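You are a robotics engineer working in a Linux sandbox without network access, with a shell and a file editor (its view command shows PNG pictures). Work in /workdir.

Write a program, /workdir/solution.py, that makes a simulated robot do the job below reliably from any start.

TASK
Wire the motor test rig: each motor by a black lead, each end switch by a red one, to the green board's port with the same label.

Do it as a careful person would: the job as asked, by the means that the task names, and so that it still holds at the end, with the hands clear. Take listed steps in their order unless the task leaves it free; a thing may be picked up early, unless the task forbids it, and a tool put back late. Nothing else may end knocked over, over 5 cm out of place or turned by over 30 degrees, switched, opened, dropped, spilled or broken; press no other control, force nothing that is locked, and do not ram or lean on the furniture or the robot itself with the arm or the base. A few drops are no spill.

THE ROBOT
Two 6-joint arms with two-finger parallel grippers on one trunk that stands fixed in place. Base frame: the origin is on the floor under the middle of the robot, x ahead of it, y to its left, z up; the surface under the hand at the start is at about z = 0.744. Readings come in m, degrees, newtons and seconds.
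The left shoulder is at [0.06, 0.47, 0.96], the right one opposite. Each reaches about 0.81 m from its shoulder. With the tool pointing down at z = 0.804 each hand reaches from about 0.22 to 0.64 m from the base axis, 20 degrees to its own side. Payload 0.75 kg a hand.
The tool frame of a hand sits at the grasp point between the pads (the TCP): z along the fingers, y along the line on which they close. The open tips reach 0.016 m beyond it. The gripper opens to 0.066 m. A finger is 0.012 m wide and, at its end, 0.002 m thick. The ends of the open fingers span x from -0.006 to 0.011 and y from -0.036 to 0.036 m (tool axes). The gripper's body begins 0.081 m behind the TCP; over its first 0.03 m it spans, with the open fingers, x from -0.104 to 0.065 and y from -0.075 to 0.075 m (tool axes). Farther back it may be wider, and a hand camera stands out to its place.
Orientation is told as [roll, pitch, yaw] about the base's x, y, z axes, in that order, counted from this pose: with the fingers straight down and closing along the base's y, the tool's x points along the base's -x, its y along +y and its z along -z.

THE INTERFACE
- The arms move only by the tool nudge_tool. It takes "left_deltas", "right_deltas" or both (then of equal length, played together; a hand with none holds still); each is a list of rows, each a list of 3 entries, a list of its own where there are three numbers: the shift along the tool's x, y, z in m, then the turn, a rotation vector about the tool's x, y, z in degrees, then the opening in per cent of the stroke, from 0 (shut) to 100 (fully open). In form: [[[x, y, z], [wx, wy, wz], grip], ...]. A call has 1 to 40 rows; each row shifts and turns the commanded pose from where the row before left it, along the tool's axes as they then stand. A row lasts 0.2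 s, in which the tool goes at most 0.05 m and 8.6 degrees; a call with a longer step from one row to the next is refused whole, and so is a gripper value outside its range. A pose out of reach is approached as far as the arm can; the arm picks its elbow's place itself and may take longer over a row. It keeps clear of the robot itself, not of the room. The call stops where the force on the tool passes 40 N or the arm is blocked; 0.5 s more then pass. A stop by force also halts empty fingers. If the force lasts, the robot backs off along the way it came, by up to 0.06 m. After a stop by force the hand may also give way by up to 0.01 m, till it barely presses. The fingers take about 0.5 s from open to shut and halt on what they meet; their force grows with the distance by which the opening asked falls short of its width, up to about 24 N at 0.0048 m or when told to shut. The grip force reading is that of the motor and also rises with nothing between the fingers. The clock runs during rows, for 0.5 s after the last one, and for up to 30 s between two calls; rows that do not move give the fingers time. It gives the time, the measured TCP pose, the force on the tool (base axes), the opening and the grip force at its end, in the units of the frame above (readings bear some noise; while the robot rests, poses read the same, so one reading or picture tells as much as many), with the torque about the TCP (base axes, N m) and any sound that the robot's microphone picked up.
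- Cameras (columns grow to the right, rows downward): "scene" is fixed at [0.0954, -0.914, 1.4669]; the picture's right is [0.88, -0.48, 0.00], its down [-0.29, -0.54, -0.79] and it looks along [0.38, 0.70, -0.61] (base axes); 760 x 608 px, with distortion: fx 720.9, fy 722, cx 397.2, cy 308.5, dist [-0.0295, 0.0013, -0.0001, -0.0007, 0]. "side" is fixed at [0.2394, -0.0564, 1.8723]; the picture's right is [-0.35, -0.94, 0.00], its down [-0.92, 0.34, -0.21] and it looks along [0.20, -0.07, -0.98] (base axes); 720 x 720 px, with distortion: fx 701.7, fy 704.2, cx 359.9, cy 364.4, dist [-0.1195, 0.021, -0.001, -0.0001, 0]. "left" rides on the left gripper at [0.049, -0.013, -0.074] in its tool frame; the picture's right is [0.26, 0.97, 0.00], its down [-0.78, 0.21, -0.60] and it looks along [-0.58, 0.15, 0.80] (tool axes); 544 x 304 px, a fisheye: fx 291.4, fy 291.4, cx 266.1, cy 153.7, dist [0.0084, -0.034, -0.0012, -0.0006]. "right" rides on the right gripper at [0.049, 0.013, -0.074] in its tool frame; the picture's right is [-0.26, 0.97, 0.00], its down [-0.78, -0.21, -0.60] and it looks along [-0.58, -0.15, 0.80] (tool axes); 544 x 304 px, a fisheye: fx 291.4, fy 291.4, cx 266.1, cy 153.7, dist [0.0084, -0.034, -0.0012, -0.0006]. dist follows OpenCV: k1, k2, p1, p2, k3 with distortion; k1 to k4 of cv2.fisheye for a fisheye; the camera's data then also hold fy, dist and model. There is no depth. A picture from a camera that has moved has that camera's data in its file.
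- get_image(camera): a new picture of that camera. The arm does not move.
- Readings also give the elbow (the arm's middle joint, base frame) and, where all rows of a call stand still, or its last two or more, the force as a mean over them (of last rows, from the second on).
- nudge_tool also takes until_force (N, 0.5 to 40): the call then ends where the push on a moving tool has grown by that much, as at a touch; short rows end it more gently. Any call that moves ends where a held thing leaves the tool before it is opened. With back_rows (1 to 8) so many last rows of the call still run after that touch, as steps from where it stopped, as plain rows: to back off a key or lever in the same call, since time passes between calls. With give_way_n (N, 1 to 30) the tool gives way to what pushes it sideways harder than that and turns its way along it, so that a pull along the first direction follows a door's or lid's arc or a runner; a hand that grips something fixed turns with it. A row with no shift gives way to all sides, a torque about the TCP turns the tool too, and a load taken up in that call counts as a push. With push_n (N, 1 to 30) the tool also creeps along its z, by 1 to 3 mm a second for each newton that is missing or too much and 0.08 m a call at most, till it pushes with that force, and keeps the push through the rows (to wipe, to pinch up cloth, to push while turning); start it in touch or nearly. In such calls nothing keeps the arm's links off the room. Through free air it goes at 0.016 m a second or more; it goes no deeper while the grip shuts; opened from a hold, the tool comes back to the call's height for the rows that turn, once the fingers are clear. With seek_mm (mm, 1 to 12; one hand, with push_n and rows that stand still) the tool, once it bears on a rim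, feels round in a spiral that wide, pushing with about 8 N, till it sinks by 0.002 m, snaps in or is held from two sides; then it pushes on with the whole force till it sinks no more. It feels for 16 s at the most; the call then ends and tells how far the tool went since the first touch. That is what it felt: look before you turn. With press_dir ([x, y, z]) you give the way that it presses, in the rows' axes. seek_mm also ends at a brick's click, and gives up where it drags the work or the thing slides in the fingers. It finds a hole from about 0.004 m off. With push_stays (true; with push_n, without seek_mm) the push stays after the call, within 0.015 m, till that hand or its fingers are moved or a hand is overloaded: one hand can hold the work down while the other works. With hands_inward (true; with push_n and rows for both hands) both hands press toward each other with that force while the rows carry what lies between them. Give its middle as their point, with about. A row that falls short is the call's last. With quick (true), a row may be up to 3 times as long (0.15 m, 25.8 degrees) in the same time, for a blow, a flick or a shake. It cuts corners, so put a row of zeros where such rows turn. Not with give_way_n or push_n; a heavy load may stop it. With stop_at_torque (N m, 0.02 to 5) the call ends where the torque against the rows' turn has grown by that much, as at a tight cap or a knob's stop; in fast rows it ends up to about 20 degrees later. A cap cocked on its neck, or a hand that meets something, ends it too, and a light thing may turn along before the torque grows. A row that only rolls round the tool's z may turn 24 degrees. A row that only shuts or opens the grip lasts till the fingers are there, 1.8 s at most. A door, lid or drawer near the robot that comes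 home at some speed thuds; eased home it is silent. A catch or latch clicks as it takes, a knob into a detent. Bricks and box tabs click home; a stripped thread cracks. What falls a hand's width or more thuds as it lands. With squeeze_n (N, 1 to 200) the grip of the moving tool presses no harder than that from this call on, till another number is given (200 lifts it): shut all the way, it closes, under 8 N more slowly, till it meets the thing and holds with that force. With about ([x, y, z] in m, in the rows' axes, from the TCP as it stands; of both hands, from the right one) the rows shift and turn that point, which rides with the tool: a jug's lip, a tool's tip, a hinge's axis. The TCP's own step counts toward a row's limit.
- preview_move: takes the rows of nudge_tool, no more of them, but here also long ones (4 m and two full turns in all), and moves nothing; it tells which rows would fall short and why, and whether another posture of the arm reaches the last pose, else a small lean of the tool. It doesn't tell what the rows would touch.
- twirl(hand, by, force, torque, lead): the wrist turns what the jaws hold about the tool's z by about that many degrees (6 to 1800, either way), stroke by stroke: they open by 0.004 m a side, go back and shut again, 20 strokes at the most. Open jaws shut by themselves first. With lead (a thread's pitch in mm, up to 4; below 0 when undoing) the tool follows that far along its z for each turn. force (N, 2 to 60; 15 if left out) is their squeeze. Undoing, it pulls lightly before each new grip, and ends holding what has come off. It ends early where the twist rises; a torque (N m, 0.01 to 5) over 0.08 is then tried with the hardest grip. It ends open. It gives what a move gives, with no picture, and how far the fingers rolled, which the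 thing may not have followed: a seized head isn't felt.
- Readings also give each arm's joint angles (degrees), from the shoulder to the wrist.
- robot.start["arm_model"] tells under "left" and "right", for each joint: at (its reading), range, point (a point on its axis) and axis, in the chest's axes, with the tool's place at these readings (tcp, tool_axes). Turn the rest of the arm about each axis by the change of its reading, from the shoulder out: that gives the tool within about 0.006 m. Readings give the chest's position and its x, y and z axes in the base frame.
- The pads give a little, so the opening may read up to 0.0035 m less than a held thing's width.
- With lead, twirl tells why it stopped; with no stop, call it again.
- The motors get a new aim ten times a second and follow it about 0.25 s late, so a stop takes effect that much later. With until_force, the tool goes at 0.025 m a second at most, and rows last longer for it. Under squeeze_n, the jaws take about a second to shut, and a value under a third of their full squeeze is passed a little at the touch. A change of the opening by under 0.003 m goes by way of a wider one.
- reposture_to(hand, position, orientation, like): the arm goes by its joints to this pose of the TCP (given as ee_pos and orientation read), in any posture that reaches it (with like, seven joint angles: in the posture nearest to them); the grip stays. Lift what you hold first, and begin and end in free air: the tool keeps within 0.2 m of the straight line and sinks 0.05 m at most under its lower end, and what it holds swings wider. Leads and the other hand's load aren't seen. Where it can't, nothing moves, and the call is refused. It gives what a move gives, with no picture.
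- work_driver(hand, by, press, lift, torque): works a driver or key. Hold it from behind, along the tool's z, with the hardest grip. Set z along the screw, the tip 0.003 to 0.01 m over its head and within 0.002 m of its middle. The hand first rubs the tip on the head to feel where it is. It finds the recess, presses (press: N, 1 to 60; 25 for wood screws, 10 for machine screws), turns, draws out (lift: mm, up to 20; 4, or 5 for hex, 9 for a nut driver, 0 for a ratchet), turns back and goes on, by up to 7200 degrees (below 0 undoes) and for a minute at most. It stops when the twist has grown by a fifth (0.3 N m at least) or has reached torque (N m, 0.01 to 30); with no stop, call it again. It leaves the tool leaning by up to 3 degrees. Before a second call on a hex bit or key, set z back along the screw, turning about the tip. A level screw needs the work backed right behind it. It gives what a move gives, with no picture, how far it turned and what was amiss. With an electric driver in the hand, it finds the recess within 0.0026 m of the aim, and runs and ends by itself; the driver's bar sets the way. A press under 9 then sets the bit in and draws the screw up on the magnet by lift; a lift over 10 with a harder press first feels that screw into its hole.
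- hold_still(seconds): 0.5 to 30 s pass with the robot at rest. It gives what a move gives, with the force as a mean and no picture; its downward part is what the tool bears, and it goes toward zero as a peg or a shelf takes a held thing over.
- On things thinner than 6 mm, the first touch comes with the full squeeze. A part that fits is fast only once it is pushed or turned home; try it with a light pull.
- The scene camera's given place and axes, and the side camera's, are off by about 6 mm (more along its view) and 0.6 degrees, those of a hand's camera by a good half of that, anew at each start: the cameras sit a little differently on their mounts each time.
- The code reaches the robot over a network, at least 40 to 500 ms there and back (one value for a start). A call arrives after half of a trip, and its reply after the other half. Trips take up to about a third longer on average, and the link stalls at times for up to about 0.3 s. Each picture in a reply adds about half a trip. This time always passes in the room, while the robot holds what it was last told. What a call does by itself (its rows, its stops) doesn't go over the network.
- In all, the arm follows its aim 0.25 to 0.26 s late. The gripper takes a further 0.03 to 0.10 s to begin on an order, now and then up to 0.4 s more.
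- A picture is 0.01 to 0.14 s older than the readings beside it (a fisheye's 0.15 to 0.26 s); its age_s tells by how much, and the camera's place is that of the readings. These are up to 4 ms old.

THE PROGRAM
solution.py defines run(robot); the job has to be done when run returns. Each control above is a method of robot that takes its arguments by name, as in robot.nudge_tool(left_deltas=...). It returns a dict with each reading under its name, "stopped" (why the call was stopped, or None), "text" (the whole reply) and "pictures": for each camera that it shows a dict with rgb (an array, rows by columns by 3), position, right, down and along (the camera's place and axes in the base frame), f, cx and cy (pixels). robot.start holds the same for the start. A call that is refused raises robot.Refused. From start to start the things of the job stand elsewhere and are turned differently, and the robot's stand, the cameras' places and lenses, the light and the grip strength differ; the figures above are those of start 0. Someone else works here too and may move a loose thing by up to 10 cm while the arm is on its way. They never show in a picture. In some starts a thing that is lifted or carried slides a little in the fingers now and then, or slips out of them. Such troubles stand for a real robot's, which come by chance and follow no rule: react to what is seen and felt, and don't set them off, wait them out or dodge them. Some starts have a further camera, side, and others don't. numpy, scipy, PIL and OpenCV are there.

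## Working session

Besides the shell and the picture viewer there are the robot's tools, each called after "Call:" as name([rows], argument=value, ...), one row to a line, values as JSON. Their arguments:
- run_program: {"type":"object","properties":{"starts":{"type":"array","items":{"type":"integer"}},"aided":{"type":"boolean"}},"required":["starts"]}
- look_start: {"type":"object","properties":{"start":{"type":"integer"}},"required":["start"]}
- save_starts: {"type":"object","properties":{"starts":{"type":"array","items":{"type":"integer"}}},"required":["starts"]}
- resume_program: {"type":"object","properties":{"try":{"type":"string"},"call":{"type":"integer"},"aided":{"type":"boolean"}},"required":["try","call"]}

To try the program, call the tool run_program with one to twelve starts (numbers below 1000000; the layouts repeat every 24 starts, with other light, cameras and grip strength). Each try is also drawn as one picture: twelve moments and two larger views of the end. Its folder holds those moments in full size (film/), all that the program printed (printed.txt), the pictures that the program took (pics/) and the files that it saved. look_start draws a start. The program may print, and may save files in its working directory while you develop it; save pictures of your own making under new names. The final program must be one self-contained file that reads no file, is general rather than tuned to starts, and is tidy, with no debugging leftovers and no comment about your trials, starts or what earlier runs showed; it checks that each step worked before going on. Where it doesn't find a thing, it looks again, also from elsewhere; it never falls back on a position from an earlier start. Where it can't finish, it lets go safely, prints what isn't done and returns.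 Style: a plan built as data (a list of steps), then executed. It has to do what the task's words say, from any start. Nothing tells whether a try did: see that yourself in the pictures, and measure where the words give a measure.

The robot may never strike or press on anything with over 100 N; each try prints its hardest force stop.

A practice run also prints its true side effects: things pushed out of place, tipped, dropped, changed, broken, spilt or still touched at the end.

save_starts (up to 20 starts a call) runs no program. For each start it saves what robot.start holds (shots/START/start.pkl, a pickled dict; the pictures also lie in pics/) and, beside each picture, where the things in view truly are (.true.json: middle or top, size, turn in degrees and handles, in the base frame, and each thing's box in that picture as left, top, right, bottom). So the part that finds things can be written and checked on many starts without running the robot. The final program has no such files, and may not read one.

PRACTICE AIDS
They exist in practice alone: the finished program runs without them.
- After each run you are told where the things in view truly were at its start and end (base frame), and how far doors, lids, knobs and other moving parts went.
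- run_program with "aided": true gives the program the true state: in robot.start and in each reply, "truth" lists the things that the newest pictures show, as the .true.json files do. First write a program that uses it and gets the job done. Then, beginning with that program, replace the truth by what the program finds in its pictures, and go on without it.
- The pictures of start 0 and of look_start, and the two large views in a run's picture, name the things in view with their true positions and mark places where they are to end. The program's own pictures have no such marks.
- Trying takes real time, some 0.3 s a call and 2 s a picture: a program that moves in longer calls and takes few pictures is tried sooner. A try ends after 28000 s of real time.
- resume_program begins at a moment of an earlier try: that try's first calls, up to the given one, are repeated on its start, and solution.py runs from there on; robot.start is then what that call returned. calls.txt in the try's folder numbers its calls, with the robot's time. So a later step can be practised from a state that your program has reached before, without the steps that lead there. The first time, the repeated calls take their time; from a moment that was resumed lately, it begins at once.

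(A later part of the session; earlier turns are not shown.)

Call:
run_program(starts=[2,3,4,9,13,15,16,20,0,10,17,22], aided=true)

```text
start 2: the program ran to its end; ended at 2665 s after 1171 calls; force stops 0; side effects: none; picture: runs/030_start2/film.png
truly, at the start (base frame, m): motor lead middle [0.427, 0.117, 0.743]; motor plug middle [0.376, 0.288, 0.745], turned 17.0 degrees; motor plug middle [0.478, -0.054, 0.746], turned 17.0 degrees; motor lead middle [0.446, -0.337, 0.744]; motor plug middle [0.44, -0.158, 0.745], turned 2.0 degrees; motor plug middle [0.451, -0.515, 0.745], turned 2.0 degrees; motor lead middle [0.562, 0.117, 0.743]; motor plug middle [0.553, 0.295, 0.745], turned 3.0 degrees; motor plug middle [0.57, -0.062, 0.745], turned 3.0 degrees; motor lead middle [0.511, -0.401, 0.743]; motor plug middle [0.568, -0.232, 0.745], turned -19.0 degrees; motor plug middle [0.455, -0.57, 0.745], turned -19.0 degrees; switch lead middle [0.463, 0.049, 0.743]; switch plug middle [0.473, 0.212, 0.745], turned -3.0 degrees; switch plug middle [0.453, -0.114, 0.745], turned -3.0 degrees; switch lead middle [0.428, -0.403, 0.743]
truly, at the end (base frame, m): motor lead middle [0.508, 0.213, 0.745]; motor plug middle [0.547, 0.384, 0.747], turned -8.0 degrees; motor plug middle [0.491, 0.037, 0.745], turned -2.0 degrees; motor lead middle [0.323, -0.226, 0.858]; motor plug middle [0.295, -0.11, 0.774], turned 90.0 degrees; motor plug middle [0.307, -0.345, 0.809], turned -90.0 degrees; motor lead middle [0.334, -0.033, 0.846]; motor plug middle [0.306, 0.085, 0.809], turned 90.0 degrees; motor plug middle [0.296, -0.15, 0.775], turned -91.0 degrees; motor lead middle [0.511, -0.401, 0.743]; motor plug middle [0.568, -0.232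, 0.745], turned -19.0 degrees; motor plug middle [0.455, -0.57, 0.745], turned -19.0 degrees; switch lead middle [0.367, -0.085, 0.818]; switch plug middle [0.301, 0.012, 0.773], turned -90.0 degrees; switch plug middle [0.366, -0.18, 0.775], turned -89.0 degrees; switch lead middle [0.357, -0.164, 0.811]
~~~~~~~~~~^^^^^^^^^^^^^^^^^^^^^^^^^^^^^^^^^^^^^^^^^^^^
  File "/workdir/dev.py", line 28, in f
    if time.time()-ST['t0']>LIMIT[0] and name!='get_image': raise RuntimeError('watchdog')
                                                            ^^^^^^^^^^^^^^^^^^^^^^^^^^^^^^
RuntimeError: watchdog

filled 8 t=2662 real=4006 cpu=318

start 3: the program ran to its end; ended at 1754 s after 946 calls; force stops 0; side effects: none; picture: runs/030_start3/film.png
truly, at the start (base frame, m): motor lead middle [0.547, 0.121, 0.743]; motor plug middle [0.614, 0.285, 0.745], turned -20.0 degrees; motor plug middle [0.503, -0.048, 0.745], turned -3.0 degrees; motor lead middle [0.46, -0.194, 0.743]; motor plug middle [0.415, -0.021, 0.745], turned 13.0 degrees; motor plug middle [0.508, -0.366, 0.745], turned 15.0 degrees; motor lead middle [0.542, 0.144, 0.744]; motor plug middle [0.536, 0.322, 0.745], turned -8.0 degrees; motor plug middle [0.582, -0.028, 0.745], turned 16.0 degrees; motor lead middle [0.559, -0.234, 0.743]; motor plug middle [0.538, -0.056, 0.745], turned 7.0 degrees; motor plug middle [0.58, -0.411, 0.745], turned 7.0 degrees; switch lead middle [0.439, 0.176, 0.743]; switch plug middle [0.42, 0.338, 0.745], turned 7.0 degrees; switch plug middle [0.458, 0.014, 0.745], turned 7.0 degrees; switch lead middle [0.442, -0.319, 0.743]
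truly, at the end (base frame, m): motor lead middle [0.319, 0.09, 0.862]; motor plug middle [0.306, 0.205, 0.809], turned 88.0 degrees; motor plug middle [0.295, -0.02, 0.774], turned -90.0 degrees; motor lead middle [0.32, -0.25, 0.861]; motor plug middle [0.295, -0.14, 0.774], turned 90.0 degrees; motor plug middle [0.306, -0.365, 0.809], turned -90.0 degrees; motor lead middle [0.335, 0.017, 0.846]; motor plug middle [0.306, 0.135, 0.809], turned 88.0 degrees; motor plug middle [0.295, -0.1, 0.774], turned -91.0 degrees; motor lead middle [0.323, -0.175, 0.858]; motor plug middle [0.295, -0.06, 0.774], turned 91.0 degrees; motor plug middle [0.307, -0.295, 0.809], turned -90.0 degrees; switch lead middle [0.36, -0.02, 0.83]; switch plug middle [0.3, 0.062, 0.773], turned 90.0 degrees; switch plug middle [0.366, -0.13, 0.774], turned -90.0 degrees; switch lead middle [0.36, -0.14, 0.828]
filled 12 t=1753 real=2765 cpu=255

start 4: the program ran to its end; ended at 1870 s after 873 calls; force stops 0; side effects: none; picture: runs/030_start4/film.png
truly, at the start (base frame, m): motor lead middle [0.455, 0.307, 0.744]; motor plug middle [0.493, 0.481, 0.745], turned -12.0 degrees; motor plug middle [0.418, 0.132, 0.745], turned -12.0 degrees; motor lead middle [0.459, -0.189, 0.743]; motor plug middle [0.436, -0.012, 0.745], turned 7.0 degrees; motor plug middle [0.481, -0.366, 0.745], turned 7.0 degrees; motor lead middle [0.509, 0.205, 0.743]; motor plug middle [0.498, 0.384, 0.745], turned 1.0 degrees; motor plug middle [0.532, 0.029, 0.745], turned 9.0 degrees; motor lead middle [0.577, -0.222, 0.743]; motor plug middle [0.55, -0.045, 0.745], turned 9.0 degrees; motor plug middle [0.604, -0.398, 0.745], turned 9.0 degrees; switch lead middle [0.46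, 0.284, 0.743]; switch plug middle [0.437, 0.445, 0.745], turned 8.0 degrees; switch plug middle [0.479, 0.121, 0.745], turned 8.0 degrees; switch lead middle [0.442, -0.245, 0.743]
truly, at the end (base frame, m): motor lead middle [0.318, 0.191, 0.862]; motor plug middle [0.306, 0.305, 0.809], turned 90.0 degrees; motor plug middle [0.294, 0.08, 0.775], turned -91.0 degrees; motor lead middle [0.317, -0.076, 0.86]; motor plug middle [0.295, 0.04, 0.774], turned 91.0 degrees; motor plug middle [0.306, -0.195, 0.809], turned -90.0 degrees; motor lead middle [0.337, 0.116, 0.844]; motor plug middle [0.306, 0.235, 0.809], turned 89.0 degrees; motor plug middle [0.296, 0.0, 0.775], turned -91.0 degrees; motor lead middle [0.32, -0.15, 0.863]; motor plug middle [0.295, -0.04, 0.774], turned 91.0 degrees; motor plug middle [0.307, -0.265, 0.809], turned -90.0 degrees; switch lead middle [0.363, 0.081, 0.825]; switch plug middle [0.3, 0.162, 0.772], turned 89.0 degrees; switch plug middle [0.366, -0.03, 0.774], turned -91.0 degrees; switch lead middle [0.36, -0.039, 0.83]
filled 12 t=1869 real=2790 cpu=228

start 9: the program ran to its end; ended at 2105 s after 1061 calls; force stops 0; side effects: none; picture: runs/030_start9/film.png
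truly, at the start (base frame, m): motor lead middle [0.5, 0.084, 0.743]; motor plug middle [0.513, 0.262, 0.745], turned -4.0 degrees; motor plug middle [0.487, -0.094, 0.745], turned -4.0 degrees; motor lead middle [0.479, -0.333, 0.743]; motor plug middle [0.483, -0.154, 0.745], turned -1.0 degrees; motor plug middle [0.476, -0.511, 0.745], turned -1.0 degrees; motor lead middle [0.575, 0.037, 0.743]; motor plug middle [0.605, 0.213, 0.745], turned -10.0 degrees; motor plug middle [0.545, -0.139, 0.745], turned -10.0 degrees; motor lead middle [0.564, -0.398, 0.743]; motor plug middle [0.547, -0.22, 0.745], turned 6.0 degrees; motor plug middle [0.582, -0.576, 0.745], turned 6.0 degrees; switch lead middle [0.413, 0.106, 0.743]; switch plug middle [0.375, 0.265, 0.745], turned 13.0 degrees; switch plug middle [0.451, -0.053, 0.745], turned 13.0 degrees; switch lead middle [0.427, -0.371, 0.743]
truly, at the end (base frame, m): motor lead middle [0.337, -0.089, 0.838]; motor plug middle [0.306, 0.035, 0.809], turned 90.0 degrees; motor plug middle [0.295, -0.2, 0.774], turned -90.0 degrees; motor lead middle [0.317, -0.276, 0.859]; motor plug middle [0.295, -0.16, 0.774], turned 91.0 degrees; motor plug middle [0.306, -0.395, 0.809], turned -89.0 degrees; motor lead middle [0.323, -0.011, 0.86]; motor plug middle [0.306, 0.105, 0.809], turned 90.0 degrees; motor plug middle [0.295, -0.12, 0.774], turned -90.0 degrees; motor lead middle [0.322, -0.35, 0.862]; motor plug middle [0.295, -0.24, 0.774], turned 92.0 degrees; motor plug middle [0.307, -0.465, 0.809], turned -90.0 degrees; switch lead middle [0.363, -0.119, 0.826]; switch plug middle [0.3, -0.038, 0.773], turned 91.0 degrees; switch plug middle [0.366, -0.23, 0.774], turned -89.0 degrees; switch lead middle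 [0.362, -0.239, 0.829]
filled 12 t=2104 real=3185 cpu=318

start 13: the program ran to its end; ended at 2433 s after 1186 calls; force stops 0; side effects: none; picture: runs/030_start13/film.png
truly, at the start (base frame, m): motor lead middle [0.431, 0.111, 0.743]; motor plug middle [0.44, 0.29, 0.745], turned -3.0 degrees; motor plug middle [0.423, -0.067, 0.745], turned -3.0 degrees; motor lead middle [0.453, -0.376, 0.744]; motor plug middle [0.574, -0.262, 0.745], turned -68.0 degrees; motor plug middle [0.387, -0.538, 0.745], turned -12.0 degrees; motor lead middle [0.546, 0.096, 0.743]; motor plug middle [0.506, 0.27, 0.745], turned 13.0 degrees; motor plug middle [0.586, -0.078, 0.745], turned 13.0 degrees; motor lead middle [0.455, -0.477, 0.743]; motor plug middle [0.492, -0.306, 0.749], turned -19.0 degrees; motor plug middle [0.454, -0.655, 0.745], turned 5.0 degrees; switch lead middle [0.475, 0.025, 0.743]; switch plug middle [0.488, 0.188, 0.745], turned -5.0 degrees; switch plug middle [0.462, -0.138, 0.745], turned -5.0 degrees; switch lead middle [0.474, -0.293, 0.743]
truly, at the end (base frame, m): motor lead middle [0.334, 0.033, 0.85]; motor plug middle [0.307, 0.155, 0.81], turned 90.0 degrees; motor plug middle [0.295, -0.07, 0.774], turned -90.0 degrees; motor lead middle [0.325, -0.301, 0.861]; motor plug middle [0.296, -0.19, 0.774], turned 90.0 degrees; motor plug middle [0.307, -0.415, 0.809], turned -90.0 degrees; motor lead middle [0.337, -0.033, 0.845]; motor plug middle [0.306, 0.085, 0.809], turned 89.0 degrees; motor plug middle [0.296, -0.15, 0.775], turned -90.0 degrees; motor lead middle [0.323, -0.23, 0.852]; motor plug middle [0.296, -0.11, 0.775], turned 91.0 degrees; motor plug middle [0.307, -0.345, 0.81], turned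 90.0 degrees; switch lead middle [0.366, -0.07, 0.824]; switch plug middle [0.3, 0.012, 0.773], turned 91.0 degrees; switch plug middle [0.366, -0.18, 0.774], turned -90.0 degrees; switch lead middle [0.366, -0.189, 0.826]
filled 12 t=2432 real=3703 cpu=356

start 15: the program ran to its end; ended at 1427 s after 807 calls; force stops 0; side effects: none; picture: runs/030_start15/film.png
truly, at the start (base frame, m): motor lead middle [0.507, 0.262, 0.743]; motor plug middle [0.505, 0.441, 0.745], turned 1.0 degrees; motor plug middle [0.51, 0.084, 0.745], turned 1.0 degrees; motor lead middle [0.509, -0.139, 0.743]; motor plug middle [0.498, 0.039, 0.745], turned 4.0 degrees; motor plug middle [0.52, -0.317, 0.745], turned 4.0 degrees; motor lead middle [0.554, 0.303, 0.743]; motor plug middle [0.545, 0.481, 0.745], turned 3.0 degrees; motor plug middle [0.563, 0.124, 0.745], turned 3.0 degrees; motor lead middle [0.535, -0.263, 0.743]; motor plug middle [0.549, -0.085, 0.745], turned -4.0 degrees; motor plug middle [0.521, -0.441, 0.745], turned -4.0 degrees; switch lead middle [0.443, 0.223, 0.743]; switch plug middle [0.43, 0.386, 0.745], turned 5.0 degrees; switch plug middle [0.457, 0.06, 0.745], turned 5.0 degrees; switch lead middle [0.432, -0.183, 0.743]
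truly, at the end (base frame, m): motor lead middle [0.338, 0.117, 0.842]; motor plug middle [0.306, 0.235, 0.809], turned 89.0 degrees; motor plug middle [0.296, 0.0, 0.774], turned -90.0 degrees; motor lead middle [0.32, -0.076, 0.858]; motor plug middle [0.295, 0.04, 0.774], turned 90.0 degrees; motor plug middle [0.306, -0.195, 0.809], turned -90.0 degrees; motor lead middle [0.323, 0.191, 0.861]; motor plug middle [0.307, 0.305, 0.809], turned 89.0 degrees; motor plug middle [0.295, 0.08, 0.774], turned -91.0 degrees; motor lead middle [0.318, -0.151, 0.862]; motor plug middle [0.295, -0.04, 0.774], turned 90.0 degrees; motor plug middle [0.306, -0.265, 0.809], turned -89.0 degrees; switch lead middle [0.36, 0.08, 0.828]; switch plug middle [0.3, 0.162, 0.772], turned 89.0 degrees; switch plug middle [0.366, -0.03, 0.774], turned -90.0 degrees; switch lead middle [0.356, -0.039, 0.831]
filled 12 t=1427 real=2330 cpu=199

start 16: the program ran to its end; ended at 1243 s after 598 calls; force stops 0; side effects: none; picture: runs/030_start16/film.png
truly, at the start (base frame, m): motor lead middle [0.603, -0.054, 0.743]; motor plug middle [0.609, 0.124, 0.745], turned -2.0 degrees; motor plug middle [0.596, -0.233, 0.745], turned -2.0 degrees; motor lead middle [0.433, -0.51, 0.743]; motor plug middle [0.46, -0.333, 0.745], turned -5.0 degrees; motor plug middle [0.394, -0.684, 0.745], turned -14.0 degrees; motor lead middle [0.53, -0.036, 0.743]; motor plug middle [0.569, 0.138, 0.745], turned -13.0 degrees; motor plug middle [0.49, -0.21, 0.745], turned -13.0 degrees; motor lead middle [0.513, -0.463, 0.743]; motor plug middle [0.481, -0.287, 0.745], turned 11.0 degrees; motor plug middle [0.544, -0.639, 0.745], turned 10.0 degrees; switch lead middle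 [0.485, 0.011, 0.743]; switch plug middle [0.448, 0.17, 0.745], turned 13.0 degrees; switch plug middle [0.524, -0.148, 0.746], turned 14.0 degrees; switch lead middle [0.447, -0.319, 0.743]
truly, at the end (base frame, m): motor lead middle [0.603, -0.054, 0.743]; motor plug middle [0.609, 0.124, 0.745], turned -2.0 degrees; motor plug middle [0.596, -0.233, 0.745], turned -2.0 degrees; motor lead middle [0.433, -0.511, 0.743]; motor plug middle [0.455, -0.334, 0.745], turned -3.0 degrees; motor plug middle [0.394, -0.685, 0.745], turned -15.0 degrees; motor lead middle [0.53, -0.036, 0.743]; motor plug middle [0.569, 0.138, 0.745], turned -13.0 degrees; motor plug middle [0.49, -0.21, 0.745], turned -13.0 degrees; motor lead middle [0.517, -0.461, 0.743]; motor plug middle [0.481, -0.286, 0.745], turned 13.0 degrees; motor plug middle [0.544, -0.637, 0.745], turned 3.0 degrees; switch lead middle [0.466, -0.384, 0.765]; switch plug middle [0.418, -0.266, 0.749], turned 158.0 degrees; switch plug middle [0.567, -0.493, 0.753], turned -77.0 degrees; switch lead middle [0.374, -0.294, 0.788]
^^^^^^^^^^^^^^^^^^^^^^^^^^^^^^^^^^^^^^^^^^^^^^^^^^^^^^^^^^^^^^
  File "/workdir/dev.py", line 119, in g
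    if ST['troubles']>=ST.get('most',99): raise RuntimeError('too many troubles')
                                          ^^^^^^^^^^^^^^^^^^^^^^^^^^^^^^^^^^^^^^^
RuntimeError: too many troubles

filled 2 t=1243 real=2133 cpu=230

start 20: the program ran to its end; ended at 2675 s after 1364 calls; force stops 0; side effects: none; picture: runs/030_start20/film.png
truly, at the start (base frame, m): motor lead middle [0.416, 0.329, 0.743]; motor plug middle [0.417, 0.507, 0.745], turned -1.0 degrees; motor plug middle [0.414, 0.15, 0.748], turned -1.0 degrees; motor lead middle [0.596, -0.14, 0.743]; motor plug middle [0.591, 0.038, 0.745], turned 2.0 degrees; motor plug middle [0.601, -0.319, 0.745], turned 2.0 degrees; motor lead middle [0.573, 0.281, 0.743]; motor plug middle [0.533, 0.455, 0.745], turned 13.0 degrees; motor plug middle [0.612, 0.107, 0.745], turned 13.0 degrees; motor lead middle [0.549, -0.22, 0.743]; motor plug middle [0.541, -0.041, 0.745], turned 2.0 degrees; motor plug middle [0.556, -0.398, 0.745], turned 2.0 degrees; switch lead middle [0.422, 0.167, 0.743]; switch plug middle [0.426, 0.331, 0.745], turned -1.0 degrees; switch plug middle [0.418, 0.004, 0.745], turned -1.0 degrees; switch lead middle [0.453, -0.242, 0.743]
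truly, at the end (base frame, m): motor lead middle [0.423, 0.282, 0.805]; motor plug middle [0.306, 0.305, 0.808], turned 89.0 degrees; motor plug middle [0.546, 0.35, 0.748], turned -168.0 degrees; motor lead middle [0.596, -0.14, 0.743]; motor plug middle [0.591, 0.038, 0.745], turned 2.0 degrees; motor plug middle [0.601, -0.319, 0.745], turned 2.0 degrees; motor lead middle [0.338, 0.116, 0.843]; motor plug middle [0.306, 0.235, 0.809], turned 88.0 degrees; motor plug middle [0.295, 0.0, 0.774], turned -91.0 degrees; motor lead middle [0.317, -0.076, 0.86]; motor plug middle [0.295, 0.04, 0.774], turned 90.0 degrees; motor plug middle [0.306, -0.195, 0.808], turned -90.0 degrees; switch lead middle [0.36, 0.079, 0.83]; switch plug middle [0.3, 0.162, 0.773], turned 90.0 degrees; switch plug middle [0.366, -0.03, 0.774], turned -91.0 degrees; switch lead middle [0.356, -0.039, 0.832]
~~~~~~~~~~^^^^^^^^^^^^^^^^^^^^^^^^^^^^^^^^^^^^^^^^^^^^
  File "/workdir/dev.py", line 28, in f
    if time.time()-ST['t0']>LIMIT[0] and name!='get_image': raise RuntimeError('watchdog')
                                                            ^^^^^^^^^^^^^^^^^^^^^^^^^^^^^^
RuntimeError: watchdog

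filled 9 t=2667 real=4017 cpu=453

start 0: the program ran to its end; ended at 2017 s after 1049 calls; force stops 0; side effects: none; picture: runs/030_start0/film.png
truly, at the start (base frame, m): motor lead middle [0.453, 0.029, 0.744]; motor plug middle [0.409, 0.202, 0.746], turned 13.0 degrees; motor plug middle [0.492, -0.145, 0.745], turned 10.0 degrees; motor lead middle [0.462, -0.369, 0.743]; motor plug middle [0.451, -0.191, 0.745], turned 3.0 degrees; motor plug middle [0.473, -0.547, 0.745], turned 3.0 degrees; motor lead middle [0.59, -0.06, 0.743]; motor plug middle [0.584, 0.118, 0.745], turned 2.0 degrees; motor plug middle [0.597, -0.239, 0.745], turned 2.0 degrees; motor lead middle [0.541, -0.415, 0.744]; motor plug middle [0.535, -0.236, 0.746], turned 2.0 degrees; motor plug middle [0.542, -0.593, 0.745], turned 1.0 degrees; switch lead middle [0.441, 0.094, 0.743]; switch plug middle [0.45, 0.256, 0.745], turned -1.0 degrees; switch plug middle [0.441, -0.068, 0.745], turned 3.0 degrees; switch lead middle [0.548, -0.298, 0.743]
truly, at the end (base frame, m): motor lead middle [0.339, -0.084, 0.841]; motor plug middle [0.306, 0.035, 0.809], turned 90.0 degrees; motor plug middle [0.296, -0.2, 0.775], turned -90.0 degrees; motor lead middle [0.321, -0.276, 0.859]; motor plug middle [0.295, -0.16, 0.774], turned 90.0 degrees; motor plug middle [0.307, -0.395, 0.809], turned -90.0 degrees; motor lead middle [0.325, -0.009, 0.86]; motor plug middle [0.306, 0.105, 0.81], turned 89.0 degrees; motor plug middle [0.296, -0.12, 0.774], turned -90.0 degrees; motor lead middle [0.324, -0.351, 0.861]; motor plug middle [0.295, -0.24, 0.774], turned 90.0 degrees; motor plug middle [0.307, -0.465, 0.81], turned -90.0 degrees; switch lead middle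 [0.362, -0.12, 0.828]; switch plug middle [0.3, -0.038, 0.772], turned 91.0 degrees; switch plug middle [0.367, -0.23, 0.774], turned -90.0 degrees; switch lead middle [0.361, -0.239, 0.83]
filled 12 t=2016 real=3074 cpu=256

start 10: the program ran to its end; ended at 1937 s after 998 calls; force stops 0; side effects: none; picture: runs/030_start10/film.png
truly, at the start (base frame, m): motor lead middle [0.436, 0.155, 0.744]; motor plug middle [0.403, 0.331, 0.745], turned 11.0 degrees; motor plug middle [0.47, -0.02, 0.746], turned 11.0 degrees; motor lead middle [0.458, -0.415, 0.743]; motor plug middle [0.497, -0.241, 0.745], turned -13.0 degrees; motor plug middle [0.419, -0.589, 0.745], turned -14.0 degrees; motor lead middle [0.585, 0.074, 0.743]; motor plug middle [0.553, 0.249, 0.745], turned 10.0 degrees; motor plug middle [0.617, -0.102, 0.745], turned 10.0 degrees; motor lead middle [0.513, -0.414, 0.743]; motor plug middle [0.545, -0.238, 0.745], turned -10.0 degrees; motor plug middle [0.482, -0.59, 0.745], turned -10.0 degrees; switch lead middle [0.437, 0.08, 0.743]; switch plug middle [0.461, 0.241, 0.745], turned -8.0 degrees; switch plug middle [0.413, -0.082, 0.745], turned -8.0 degrees; switch lead middle [0.444, -0.35, 0.743]
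truly, at the end (base frame, m): motor lead middle [0.315, 0.04, 0.863]; motor plug middle [0.306, 0.155, 0.809], turned 89.0 degrees; motor plug middle [0.295, -0.071, 0.775], turned -91.0 degrees; motor lead middle [0.323, -0.301, 0.86]; motor plug middle [0.295, -0.19, 0.774], turned 91.0 degrees; motor plug middle [0.306, -0.415, 0.809], turned -89.0 degrees; motor lead middle [0.335, -0.033, 0.845]; motor plug middle [0.306, 0.085, 0.809], turned 90.0 degrees; motor plug middle [0.295, -0.15, 0.774], turned -90.0 degrees; motor lead middle [0.322, -0.227, 0.857]; motor plug middle [0.295, -0.11, 0.774], turned 91.0 degrees; motor plug middle [0.306, -0.345, 0.809], turned -90.0 degrees; switch lead middle [0.363, -0.072, 0.828]; switch plug middle [0.3, 0.012, 0.773], turned 91.0 degrees; switch plug middle [0.366, -0.18, 0.774], turned -90.0 degrees; switch lead middle [0.36, -0.188, 0.83]
filled 12 t=1937 real=3034 cpu=268

start 17: the program ran to its end; ended at 1848 s after 921 calls; force stops 0; side effects: none; picture: runs/030_start17/film.png
truly, at the start (base frame, m): motor lead middle [0.612, -0.127, 0.743]; motor plug middle [0.611, 0.052, 0.745], turned 1.0 degrees; motor plug middle [0.614, -0.305, 0.745], turned 1.0 degrees; motor lead middle [0.547, -0.378, 0.744]; motor plug middle [0.505, -0.205, 0.745], turned 13.0 degrees; motor plug middle [0.583, -0.552, 0.745], turned 10.0 degrees; motor lead middle [0.494, 0.019, 0.744]; motor plug middle [0.555, 0.187, 0.745], turned -20.0 degrees; motor plug middle [0.431, -0.148, 0.745], turned -20.0 degrees; motor lead middle [0.508, -0.522, 0.747]; motor plug middle [0.397, -0.388, 0.754], turned 54.0 degrees; motor plug middle [0.561, -0.686, 0.745], turned 5.0 degrees; switch lead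 middle [0.464, -0.057, 0.743]; switch plug middle [0.484, 0.105, 0.745], turned -7.0 degrees; switch plug middle [0.443, -0.219, 0.745], turned -7.0 degrees; switch lead middle [0.538, -0.335, 0.743]
truly, at the end (base frame, m): motor lead middle [0.318, -0.318, 0.859]; motor plug middle [0.295, -0.21, 0.774], turned 90.0 degrees; motor plug middle [0.306, -0.445, 0.809], turned -90.0 degrees; motor lead middle [0.331, -0.141, 0.853]; motor plug middle [0.307, -0.015, 0.809], turned 90.0 degrees; motor plug middle [0.296, -0.25, 0.774], turned -90.0 degrees; motor lead middle [0.307, -0.057, 0.865]; motor plug middle [0.306, 0.055, 0.809], turned 89.0 degrees; motor plug middle [0.295, -0.17, 0.774], turned -90.0 degrees; motor lead middle [0.321, -0.401, 0.862]; motor plug middle [0.295, -0.29, 0.774], turned 91.0 degrees; motor plug middle [0.306, -0.515, 0.81], turned -88.0 degrees; switch lead middle [0.363, -0.17, 0.827]; switch plug middle [0.3, -0.088, 0.772], turned 91.0 degrees; switch plug middle [0.366, -0.28, 0.774], turned -90.0 degrees; switch lead middle [0.361, -0.29, 0.83]
filled 12 t=1847 real=2870 cpu=293

start 22: the program ran to its end; ended at 2795 s after 1160 calls; force stops 0; side effects: none; picture: runs/030_start22/film.png
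truly, at the start (base frame, m): motor lead middle [0.649, 0.003, 0.743]; motor plug middle [0.676, 0.179, 0.745], turned -14.0 degrees; motor plug middle [0.642, -0.175, 0.745], turned 0.0 degrees; motor lead middle [0.552, -0.362, 0.743]; motor plug middle [0.567, -0.184, 0.745], turned -5.0 degrees; motor plug middle [0.537, -0.54, 0.745], turned -5.0 degrees; motor lead middle [0.62, 0.123, 0.743]; motor plug middle [0.665, 0.296, 0.745], turned -14.0 degrees; motor plug middle [0.575, -0.05, 0.745], turned -15.0 degrees; motor lead middle [0.48, -0.336, 0.744]; motor plug middle [0.508, -0.16, 0.745], turned -10.0 degrees; motor plug middle [0.452, -0.513, 0.745], turned -7.0 degrees; switch lead middle [0.501, 0.097, 0.743]; switch plug middle [0.498, 0.26, 0.745], turned 1.0 degrees; switch plug middle [0.504, -0.067, 0.745], turned 1.0 degrees; switch lead middle [0.481, -0.399, 0.743]
truly, at the end (base frame, m): motor lead middle [0.486, -0.301, 0.798]; motor plug middle [0.623, -0.218, 0.745], turned -49.0 degrees; motor plug middle [0.357, -0.345, 0.809], turned -90.0 degrees; motor lead middle [0.37, -0.042, 0.859]; motor plug middle [0.356, 0.085, 0.809], turned 90.0 degrees; motor plug middle [0.346, -0.15, 0.775], turned -90.0 degrees; motor lead middle [0.62, 0.123, 0.743]; motor plug middle [0.665, 0.296, 0.745], turned -14.0 degrees; motor plug middle [0.575, -0.05, 0.745], turned -15.0 degrees; motor lead middle [0.539, -0.443, 0.743]; motor plug middle [0.511, -0.267, 0.746], turned 9.0 degrees; motor plug middle [0.575, -0.618, 0.745], turned 12.0 degrees; switch lead middle [0.411, -0.07, 0.828]; switch plug middle [0.35, 0.012, 0.773], turned 90.0 degrees; switch plug middle [0.417, -0.18, 0.775], turned -91.0 degrees; switch lead middle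 [0.399, -0.182, 0.831]
~~~~~~~~~~^^^^^^^^^^^^^^^^^^^^^^^^^^^^^^^^^^^^^^^^^^^^
  File "/workdir/dev.py", line 28, in f
    if time.time()-ST['t0']>LIMIT[0] and name!='get_image': raise RuntimeError('watchdog')
                                                            ^^^^^^^^^^^^^^^^^^^^^^^^^^^^^^
RuntimeError: watchdog

filled 7 t=2793 real=4006 cpu=540
```

```bash
cd /workdir && cp -r parts old/parts_ctx11 && for s in 2 16; do echo == $s; TR=1 python3 stats.py 030_start$s | head -90; done
```

```text
== 2
== runs/030_start2/log.txt
#22 P5: s039 v8 n12/12 ov1.00 ov1.00 TOP pick B54,415h108Gm90t0c0.0 L90 LAY169,142,223,508
#59 P5: s076 v8 n12/12 ov1.00 TOP pick B126,-381h-87Gm90t0c0.0 R90 LAY179,-30,223,-397
#95 P5: s112 v8 n12/12 pick r128,19h-94Gs81t0c1.3 R74 T91/91 75/16/79 T36/37 75/15/59 UP38 T36/37 T1/9 38/13/62 T0/0 T0/0 T4/0 T4/0 T4/0 snap[-1,0,-5]
#171 P4: s188 v8 n11/10 pick r150,-120h71Gs63t0c0.0 R63 T89/89 64/16/82 60/16/68 UP38 37/14/61 snap[-1,-1,-5]
#243 P11: s260 v8 n10/8 pick r93,-180h-112Gs55t0c2.3 R62 56/17/78 57/16/69 UP36 36/16/67 snap[1,0,-6]
#298 P10: s315 v8 n9/8 pick r134,192h92Gs63t0c0.9 R63 T89/90 63/17/83 T27/27 66/17/69 UP36 T26/30 T3/4 -25/15/70 SWING ! the plug doesn't snap into the port
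#350 P10: s367 v8 n9/8 pick r159,-272h-19Gs81t10c4.5 R81 T89/92 78/14/64 T48/46 80/14/63 UP32 T47/47 STOP#389:row 4 (right hand): the held thing left  ! the fingers don't hold the plug by its sides
#397 P10: s440 v20 n8/8 DRAW POP#450 R38 LAY160,100,135,-239 CHECK[4,11]
#469 P5: s501 v15 n9/8 pick r116,-240h-36Gs81t0c1.3 R81 T90/88 80/14/67 T45/42 84/15/70 UP38e T44/46 T8/2 47/10/65 T6/7 T6/6 T6/6 T6/6 T6/6 T9/9 47/10/68 T6/7 T6/7 T6/7 T6/7 T6/7 T9/10 48/10/69 T7/7 T7/8 T7/8 T7/7 T7/7 T10/10 49/12/68 T8/8 T8/9 T8/8 T8/8 T8/8 snap[-2,-3,-6]
#646 P10: s663 v8 n9/8 pick r50,73,z23h95Gs88t-10c3.2 R88 T62/84 91/16/76 T29/54 83/15/65 UP38 T29/44 T16/19 54/11/67 UP38 T16/16 T5/5 42/10/66 T3/2 T4/2 T4/2 T5/2 T7/2 snap[-1,0,-5]
#736 P7: s753 v8 n8/8 pick B228,420h93Gs68t0c0.4 ! the fingers hold no plug
#767 P7: s784 v8 n8/8 pick B222,514h78Gs63t0c0.0 L64 T91/93 64/23/80 T25/27 63/23/73 UP38 T25/27 T22/14 57/22/71 UP38 T22/21 T21/10 57/22/69 UP38 T21/21 T11/10 56/22/64 UP38 T11/20 T8/9 61/23/60 UP38 T8/25 T6/0 32/21/60 T1/2 T1/1 T5/2 T5/1 T5/2 LAY160,100,135,-239 ! the plug doesn't snap into the port
#909 P7: s926 v8 n8/8 pick B223,428h87Gs59t0c1.2 L65 T102/102 66/17/74 T28/28 61/16/63 UP38 T27/22 T1/4 35/15/64 T2/0 T2/0 snap[0,0,-4]
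#967 P2: s984 v8 n7/6 pick B227,74h-44Gs68t0c2.1 R63 T92/84 72/19/81 T40/38 72/19/75 UP34 T39/38 T6/7 28/18/62 T1/0 T1/0 snap[0,0,-5]
#1029 P8: s1046 v8 n6/6 ov-1.00 pick B222,-402h-84Gs63t0c0.0 R63 T90/90 63/16/79 T29/25 61/15/66 UP38 T29/23 T3/15 34/14/63 T1/0 T4/0 snap[0,0,-2]
#1090 P1: s1107 v8 n5/4 pick B193,-27h61Gs68t0c0.4 R62 T89/90 62/14/78 T28/26 66/15/67 UP36 T28/30 T3/11 34/13/62 T3/0 T3/0 T3/0 T3/0 snap[-1,0,-4]
#1156 P6:
== runs/030_start20/log.txt
#22 P5: s039 v8 n12/12 ov0.70 TOP pick B92,483h90Gm90t0c0.0 L90 LAY135,450,135,80
#56 P5: s073 v8 n12/12 pick r93,-12h-90Gs74t0c2.5 L70 LAY157,510,201,173
#90 P5: s107 v8 n12/12 pick r203,169h-82Gs63t0c0.0 L63 T90/89 65/17/79 T27/28 59/16/68 UP38 T27/22 T4/7 35/15/66 T1/0 T0/1 T1/0 T1/0 T2/0 snap[1,0,-6]
#163 P4: s180 v8 n11/10 pick r119,-103h94Gs63t0c0.0 R63 65/16/80 60/16/69 UP38 35/15/66 snap[0,1,-5]
#225 P11: s242 v8 n10/8 pick r108,-178h-108Gs68t0c0.4 R68 74/17/85 75/17/71 UP38 35/16/67 snap[0,1,-6]
#288 P10: s305 v8 n9/8 pick r148,188h84Gs74t0c2.5 L81 T91/88 89/15/71 T47/52 91/15/63 UP38 T47/54 T0/1 36/14/68 T1/0 T1/1 T1/1 T1/1 T2/1 snap[0,0,-5]
#361 P7: s378 v8 n8/8 pick B209,431h104Gs63t0c0.0 L63 T91/91 63/15/80 T25/25 59/15/71 UP38 T25/21 T2/4 39/14/63 T1/0 snap[0,0,-5]
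#414 P2: s431 v8 n7/6 pick B246,106h-32Gs59t-10c1.7 L62 T81/83 63/18/81 T23/25 60/17/69 UP38 T23/22 T3/2 39/16/64 T2/1 snap[0,0,-5]
#470 P8: s487 v8 n6/6 pick B231,-414h-88Gs63t0c0.0 R63 T90/91 63/15/80 T25/26 59/14/71 UP38 T25/22 T3/3 40/13/66 T1/0 T1/0 T1/0 snap[0,0,-5]
#534 P1: s551 v8 n5/4 pick B205,-48h62Gs63t0c0.0 R63 T89/85 73/16/81 T32/38 73/16/74 UP36 T32/37 T4/8 32/14/65 T0/0 T0/0 T0/0 T0/0 T0/0 snap[0,0,-5]
#610 P6: s627 v8 n4/4 pick B141,427h91Gs63t0c0.0 L63 T91/90 63/16/79 T26/25 62/16/67 UP38 T26/24 T3/9 34/15/67 T1/0 snap[0,1,-5]
#664 P0: s681 v8 n3/2 pick Be135,64,z9h-20Gm90t0c0.0 L82 SWING
#695 P0: s712 v8 n3/2 pick Be216,136,z10h4Gm70t0c0.5 L70 SWING
#725 P0: s743 v8 n3/2 pick Be238,193,z9h14Gm90t0c0.0 L70 SWING
#755 P0: s773 v8 n3/2 pick Be255,237,z10h22Gm70t0c0.5 L70 SWING
#787 P0: s805 v8 n3/2 pick Be254,285,z9h35Gm70t0c0.5 L70 SWING
#817 P0: s835 v8 n3/2 DRAW POP#845 L38 LAY229,305,157,-58 CHECK[1,2,4,5,7,8,10,11]
#879 P6: s896 v8 n4/4 pick B218,272h106Gs74t0c0.8 L74 T86/86 74/15/80 T37/36 75/15/70 UP38 T37/37 T9/19 27/12/65 T1/0 T2/0 snap[0,0,-4]
#938 P0: s955 v8 n3/2 pick Be134,67,z8h-6Gm90t0c0.0 L-90 SWING
#967 P0: s984 v8 n3/2 pick Be168,61,z8h-24Gm90t0c0.0 L-90 SWING
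#996 P0: s1013 v8 n3/2 pick Be166,61,z8h-24Gm90t0c0.0 L-90 SWING
#1025 P0: s1042 v8 n3/2 pick Be168,62,z9h-25Gm90t0c0.0 L-90 SWING
#1054 P0: s1071 v8 n3/2 pick Be166,61,z8h-25Gm90t0c0.0 L-90 SWING
#1083 P0: s1100 v8 n3/2 DRAW POP#1112 L38 LAY172,78,157,448 CHECK[1,2,4,5,7,8,10,11]
#1130 P6: s1147 v8 n4/4 pick B159,450h102Gs63t0c0.0 L63 T75/75 64/16/80 T25/26 58/15/66 UP38 T25/21 T4/9 33/15/68 T0/0 T1/0 snap[1,0,-5]
#1189 P0: s1206 v8 n3/2 pick Be151,81,z8h2Gm90t0c0.0 L-90 SWING
#1219 P0: s1236 v8 n3/2 pick Be233,174,z9h22Gm90t0c0.0 L90 SWING
#1250 P0: s1268 v8 n3/2 pick Be250,222,z9h33Gm70t0c0.5 L90 SWING
#1281 P0: s1299 v8 n3/2 pick Be227,244,z9h53Gm90t0c0.0 L90 SWING
#1313 P0: s1331 v8 n3/2 pick Be225,319,z9h64Gm90t0c0.0 L90 SWING
#1344 P0: s1362 v8 n3/2 DRAW
== runs/030_start22/log.txt
#31 P5: s048 v8 n12/12 ov0.97 TOP pick B132,-34h81Gm90t0c0.0 R90 LAY179,-510,245,-146
#70 P5: s087 v8 n12/12 ov1.00 TOP pick B249,-146h85Gm57t-20c1.8 R70 LAY135,-360,157,9
#104 P5: s121 v8 n12/12 pick r130,67h-89Gs88t0c2.7 R88 T91/86 91/14/70 T55/53 91/14/58 UP38 T55/53 T3/13 40/10/59 T1/0 T1/1 T1/0 T1/0 T1/1 T6/1 43/10/58 T5/3 T8/3 T8/4 snap[-1,0,-4]
#200 P4: s217 v8 n11/10 pick r103,-487h110Gm90t0c0.0 R90 LAY201,-180,266,-513
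#233 P4: s251 v8 n11/10 ov-0.96 pick r169,-222h116Gs68t0c2.1 R63 64/18/73 62/17/64 UP38 37/16/60 snap[0,1,-5]
#307 P11: s324 v8 n10/8 pick r187,-136h-47Gs63t0c0.0 ! the fingers hold no plug
#336 P11: s353 v8 n10/8 pick r198,-158h-23Gs74t0c0.8 R68 70/16/70 81/17/77 UP34e 28/13/70 snap[0,0,-5]
#402 P10: s419 v8 n9/8 pick r120,197h96Gs59t0c1.2 R62 T89/95 56/17/76 T19/18 58/17/67 UP38 T19/20 T2/5 38/17/65 T2/0 T2/0 T2/0 snap[0,0,-5]
#467 P7: s484 v8 n8/8 pick B268,-42h-91Gm57t-35c2.6 R-123 LAY287,216,223,-148
#498 P7: s515 v8 n8/8 pick B227,-155h-80Gm90t0c0.0 R90 LAY255,101,223,-268
#532 P7: s549 v8 n8/8 pick B224,-270h-97Gm90t0c0.0 R90 LAY243,-18,223,-388
#565 P7: s582 v8 n8/8 pick B129,-337h-94Gm90t0c0.0 R90 LAY135,-120,135,-490
#598 P7: s615 v8 n8/8 pick B224,-389h-95Gm90t0c0.0 R90 LAY237,-168,223,-538
#631 P7: s648 v8 n8/8 pick B151,-145h90Gm90t0c0.0 R90 LAY135,-492,135,-122
#663 P7: s680 v8 n8/8 pick B192,-58h86Gm90t0c0.0 R90 LAY179,-390,179,-20
#700 P7: s717 v8 n8/8 pick B137,-120h92Gm90t0c0.0 R90 LAY179,-510,135,-143
#735 P7: s752 v8 n8/8 pick B204,-368h-84Gm90t0c0.0 R90 LAY174,-50,135,-418
#769 P7: s786 v8 n8/8 ov1.00 ov-1.00 TOP pick B135,-423h-98Gm90t0c0.0 R90 LAY175,-60,245,-418
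#808 P7: s825 v8 n8/8 ov-1.00 ov1.00 TOP pick B176,-80h104Gm90t0c0.0 R90 LAY135,-450,222,-90
#846 P7: s863 v8 n8/8 ov1.00 ov-1.00 TOP pick B227,-89h77Gm90t0c0.0 R70 LAY179,-240,157,129
#886 P7: s903 v8 n8/8 pick B162,127h96Gm57t0c0.8 L-123 LAY162,-11,135,358
#920 P7: s937 v8 n8/8 pick B135,360h94Gs63t0c0.0 L63 T91/92 62/16/76 T25/25 64/16/61 UP38 T24/27 T3/7 33/14/65 T2/0 T2/1 T2/1 T2/1 T2/1 snap[0,-1,-5]
#995 P2: s1012 v8 n7/6 pick B159,12h-77Gs88t0c1.8 R88 T87/81 91/12/69 T56/53 94/12/64 UP38 T56/56 T8/14 44/9/61 T6/5 T6/4 snap[-1,0,-4]
#1063 P8: s1080 v8 n6/6 pick B223,-541h-90Gs63t0c0.0 R63 T90/90 63/15/77 T25/25 78/16/62 UP38 T25/40 T2/7 36/14/63 T2/0 T1/0 T1/0 T1/0 T1/0 T2/1 35/13/60 T2/0 T2/0 snap[0,0,-4]
#1150 P1:
== 16
== runs/030_start16/log.txt
#30 P5: s047 v8 n12/12 ov-1.00 pick r199,86h-77Gs88t0c2.7 R81 T91/85 84/14/69 T50/46 85/14/62 UP38 T50/47 T4/2 41/10/60 T2/1 snap[0,0,-4]
#86 P4: s103 v8 n11/10 pick r98,-248h-98Gm90t0c0.0 R90 LAY201,-30,267,-364
#120 P4: s137 v8 n11/10 pick r199,-56h106Gs63t0c0.0 R63 65/15/75 61/15/67 UP38 35/15/63 snap[0,0,-5]
#186 P11: s203 v8 n10/8 pick r171,-122h-59Gs74t0c0.8 ! the fingers hold no plug
#213 P11: s230 v8 n10/8 pick r183,-152h-92Gs63t0c0.9 R63 67/17/79 70/17/70 UP30 -35/18/66 SWING ! the plug sits badly in the fingers
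#267 P11: s284 v8 n10/8 pick r246,-134h-89Gs63t0c0.9 R63 64/17/78 60/16/68 UP32 23/13/66 snap[0,0,-3]
#323 P10: s340 v8 n9/8 pick r132,196h94Gs63t0c0.0 R63 T89/90 62/16/79 T25/24 61/16/66 UP38 T25/23 T9/5 -38/15/69 SWING ! the plug doesn't snap into the port
#371 P10: s388 v8 n9/8 pick r160,176h139Gs68t0c1.2 R68 T85/85 67/15/79 T30/29 65/14/63 UP38 T31/27 T0/1 -35/15/78 SWING ! the plug sits badly in the fingers
#422 P10: s439 v8 n9/8 pick r225,130h126Gs88t0c3.5 R81 SWING ! the fingers don't hold the plug by its sides
#452 P10: s469 v8 n9/6 pick r263,107h98Gs63t-20c4.6 R63 T83/83 64/16/78 T26/26 -38/14/68 SWING ! the plug sits badly in the fingers
#488 P10: s505 v8 n9/8 pick r225,75h163Gm90t0c0.0 R-90 SWING
#518 P10: s535 v8 n9/8 DRAW POP#545 R38 LAY180,156,245,-178 CHECK[4,11]
#564 P5: s581 v8 n10/8 pick r241,-172h-98Gs63t10c2.3 R63 LAY209,70,245,-268 ! the fingers don't hold the plug by its sides
```

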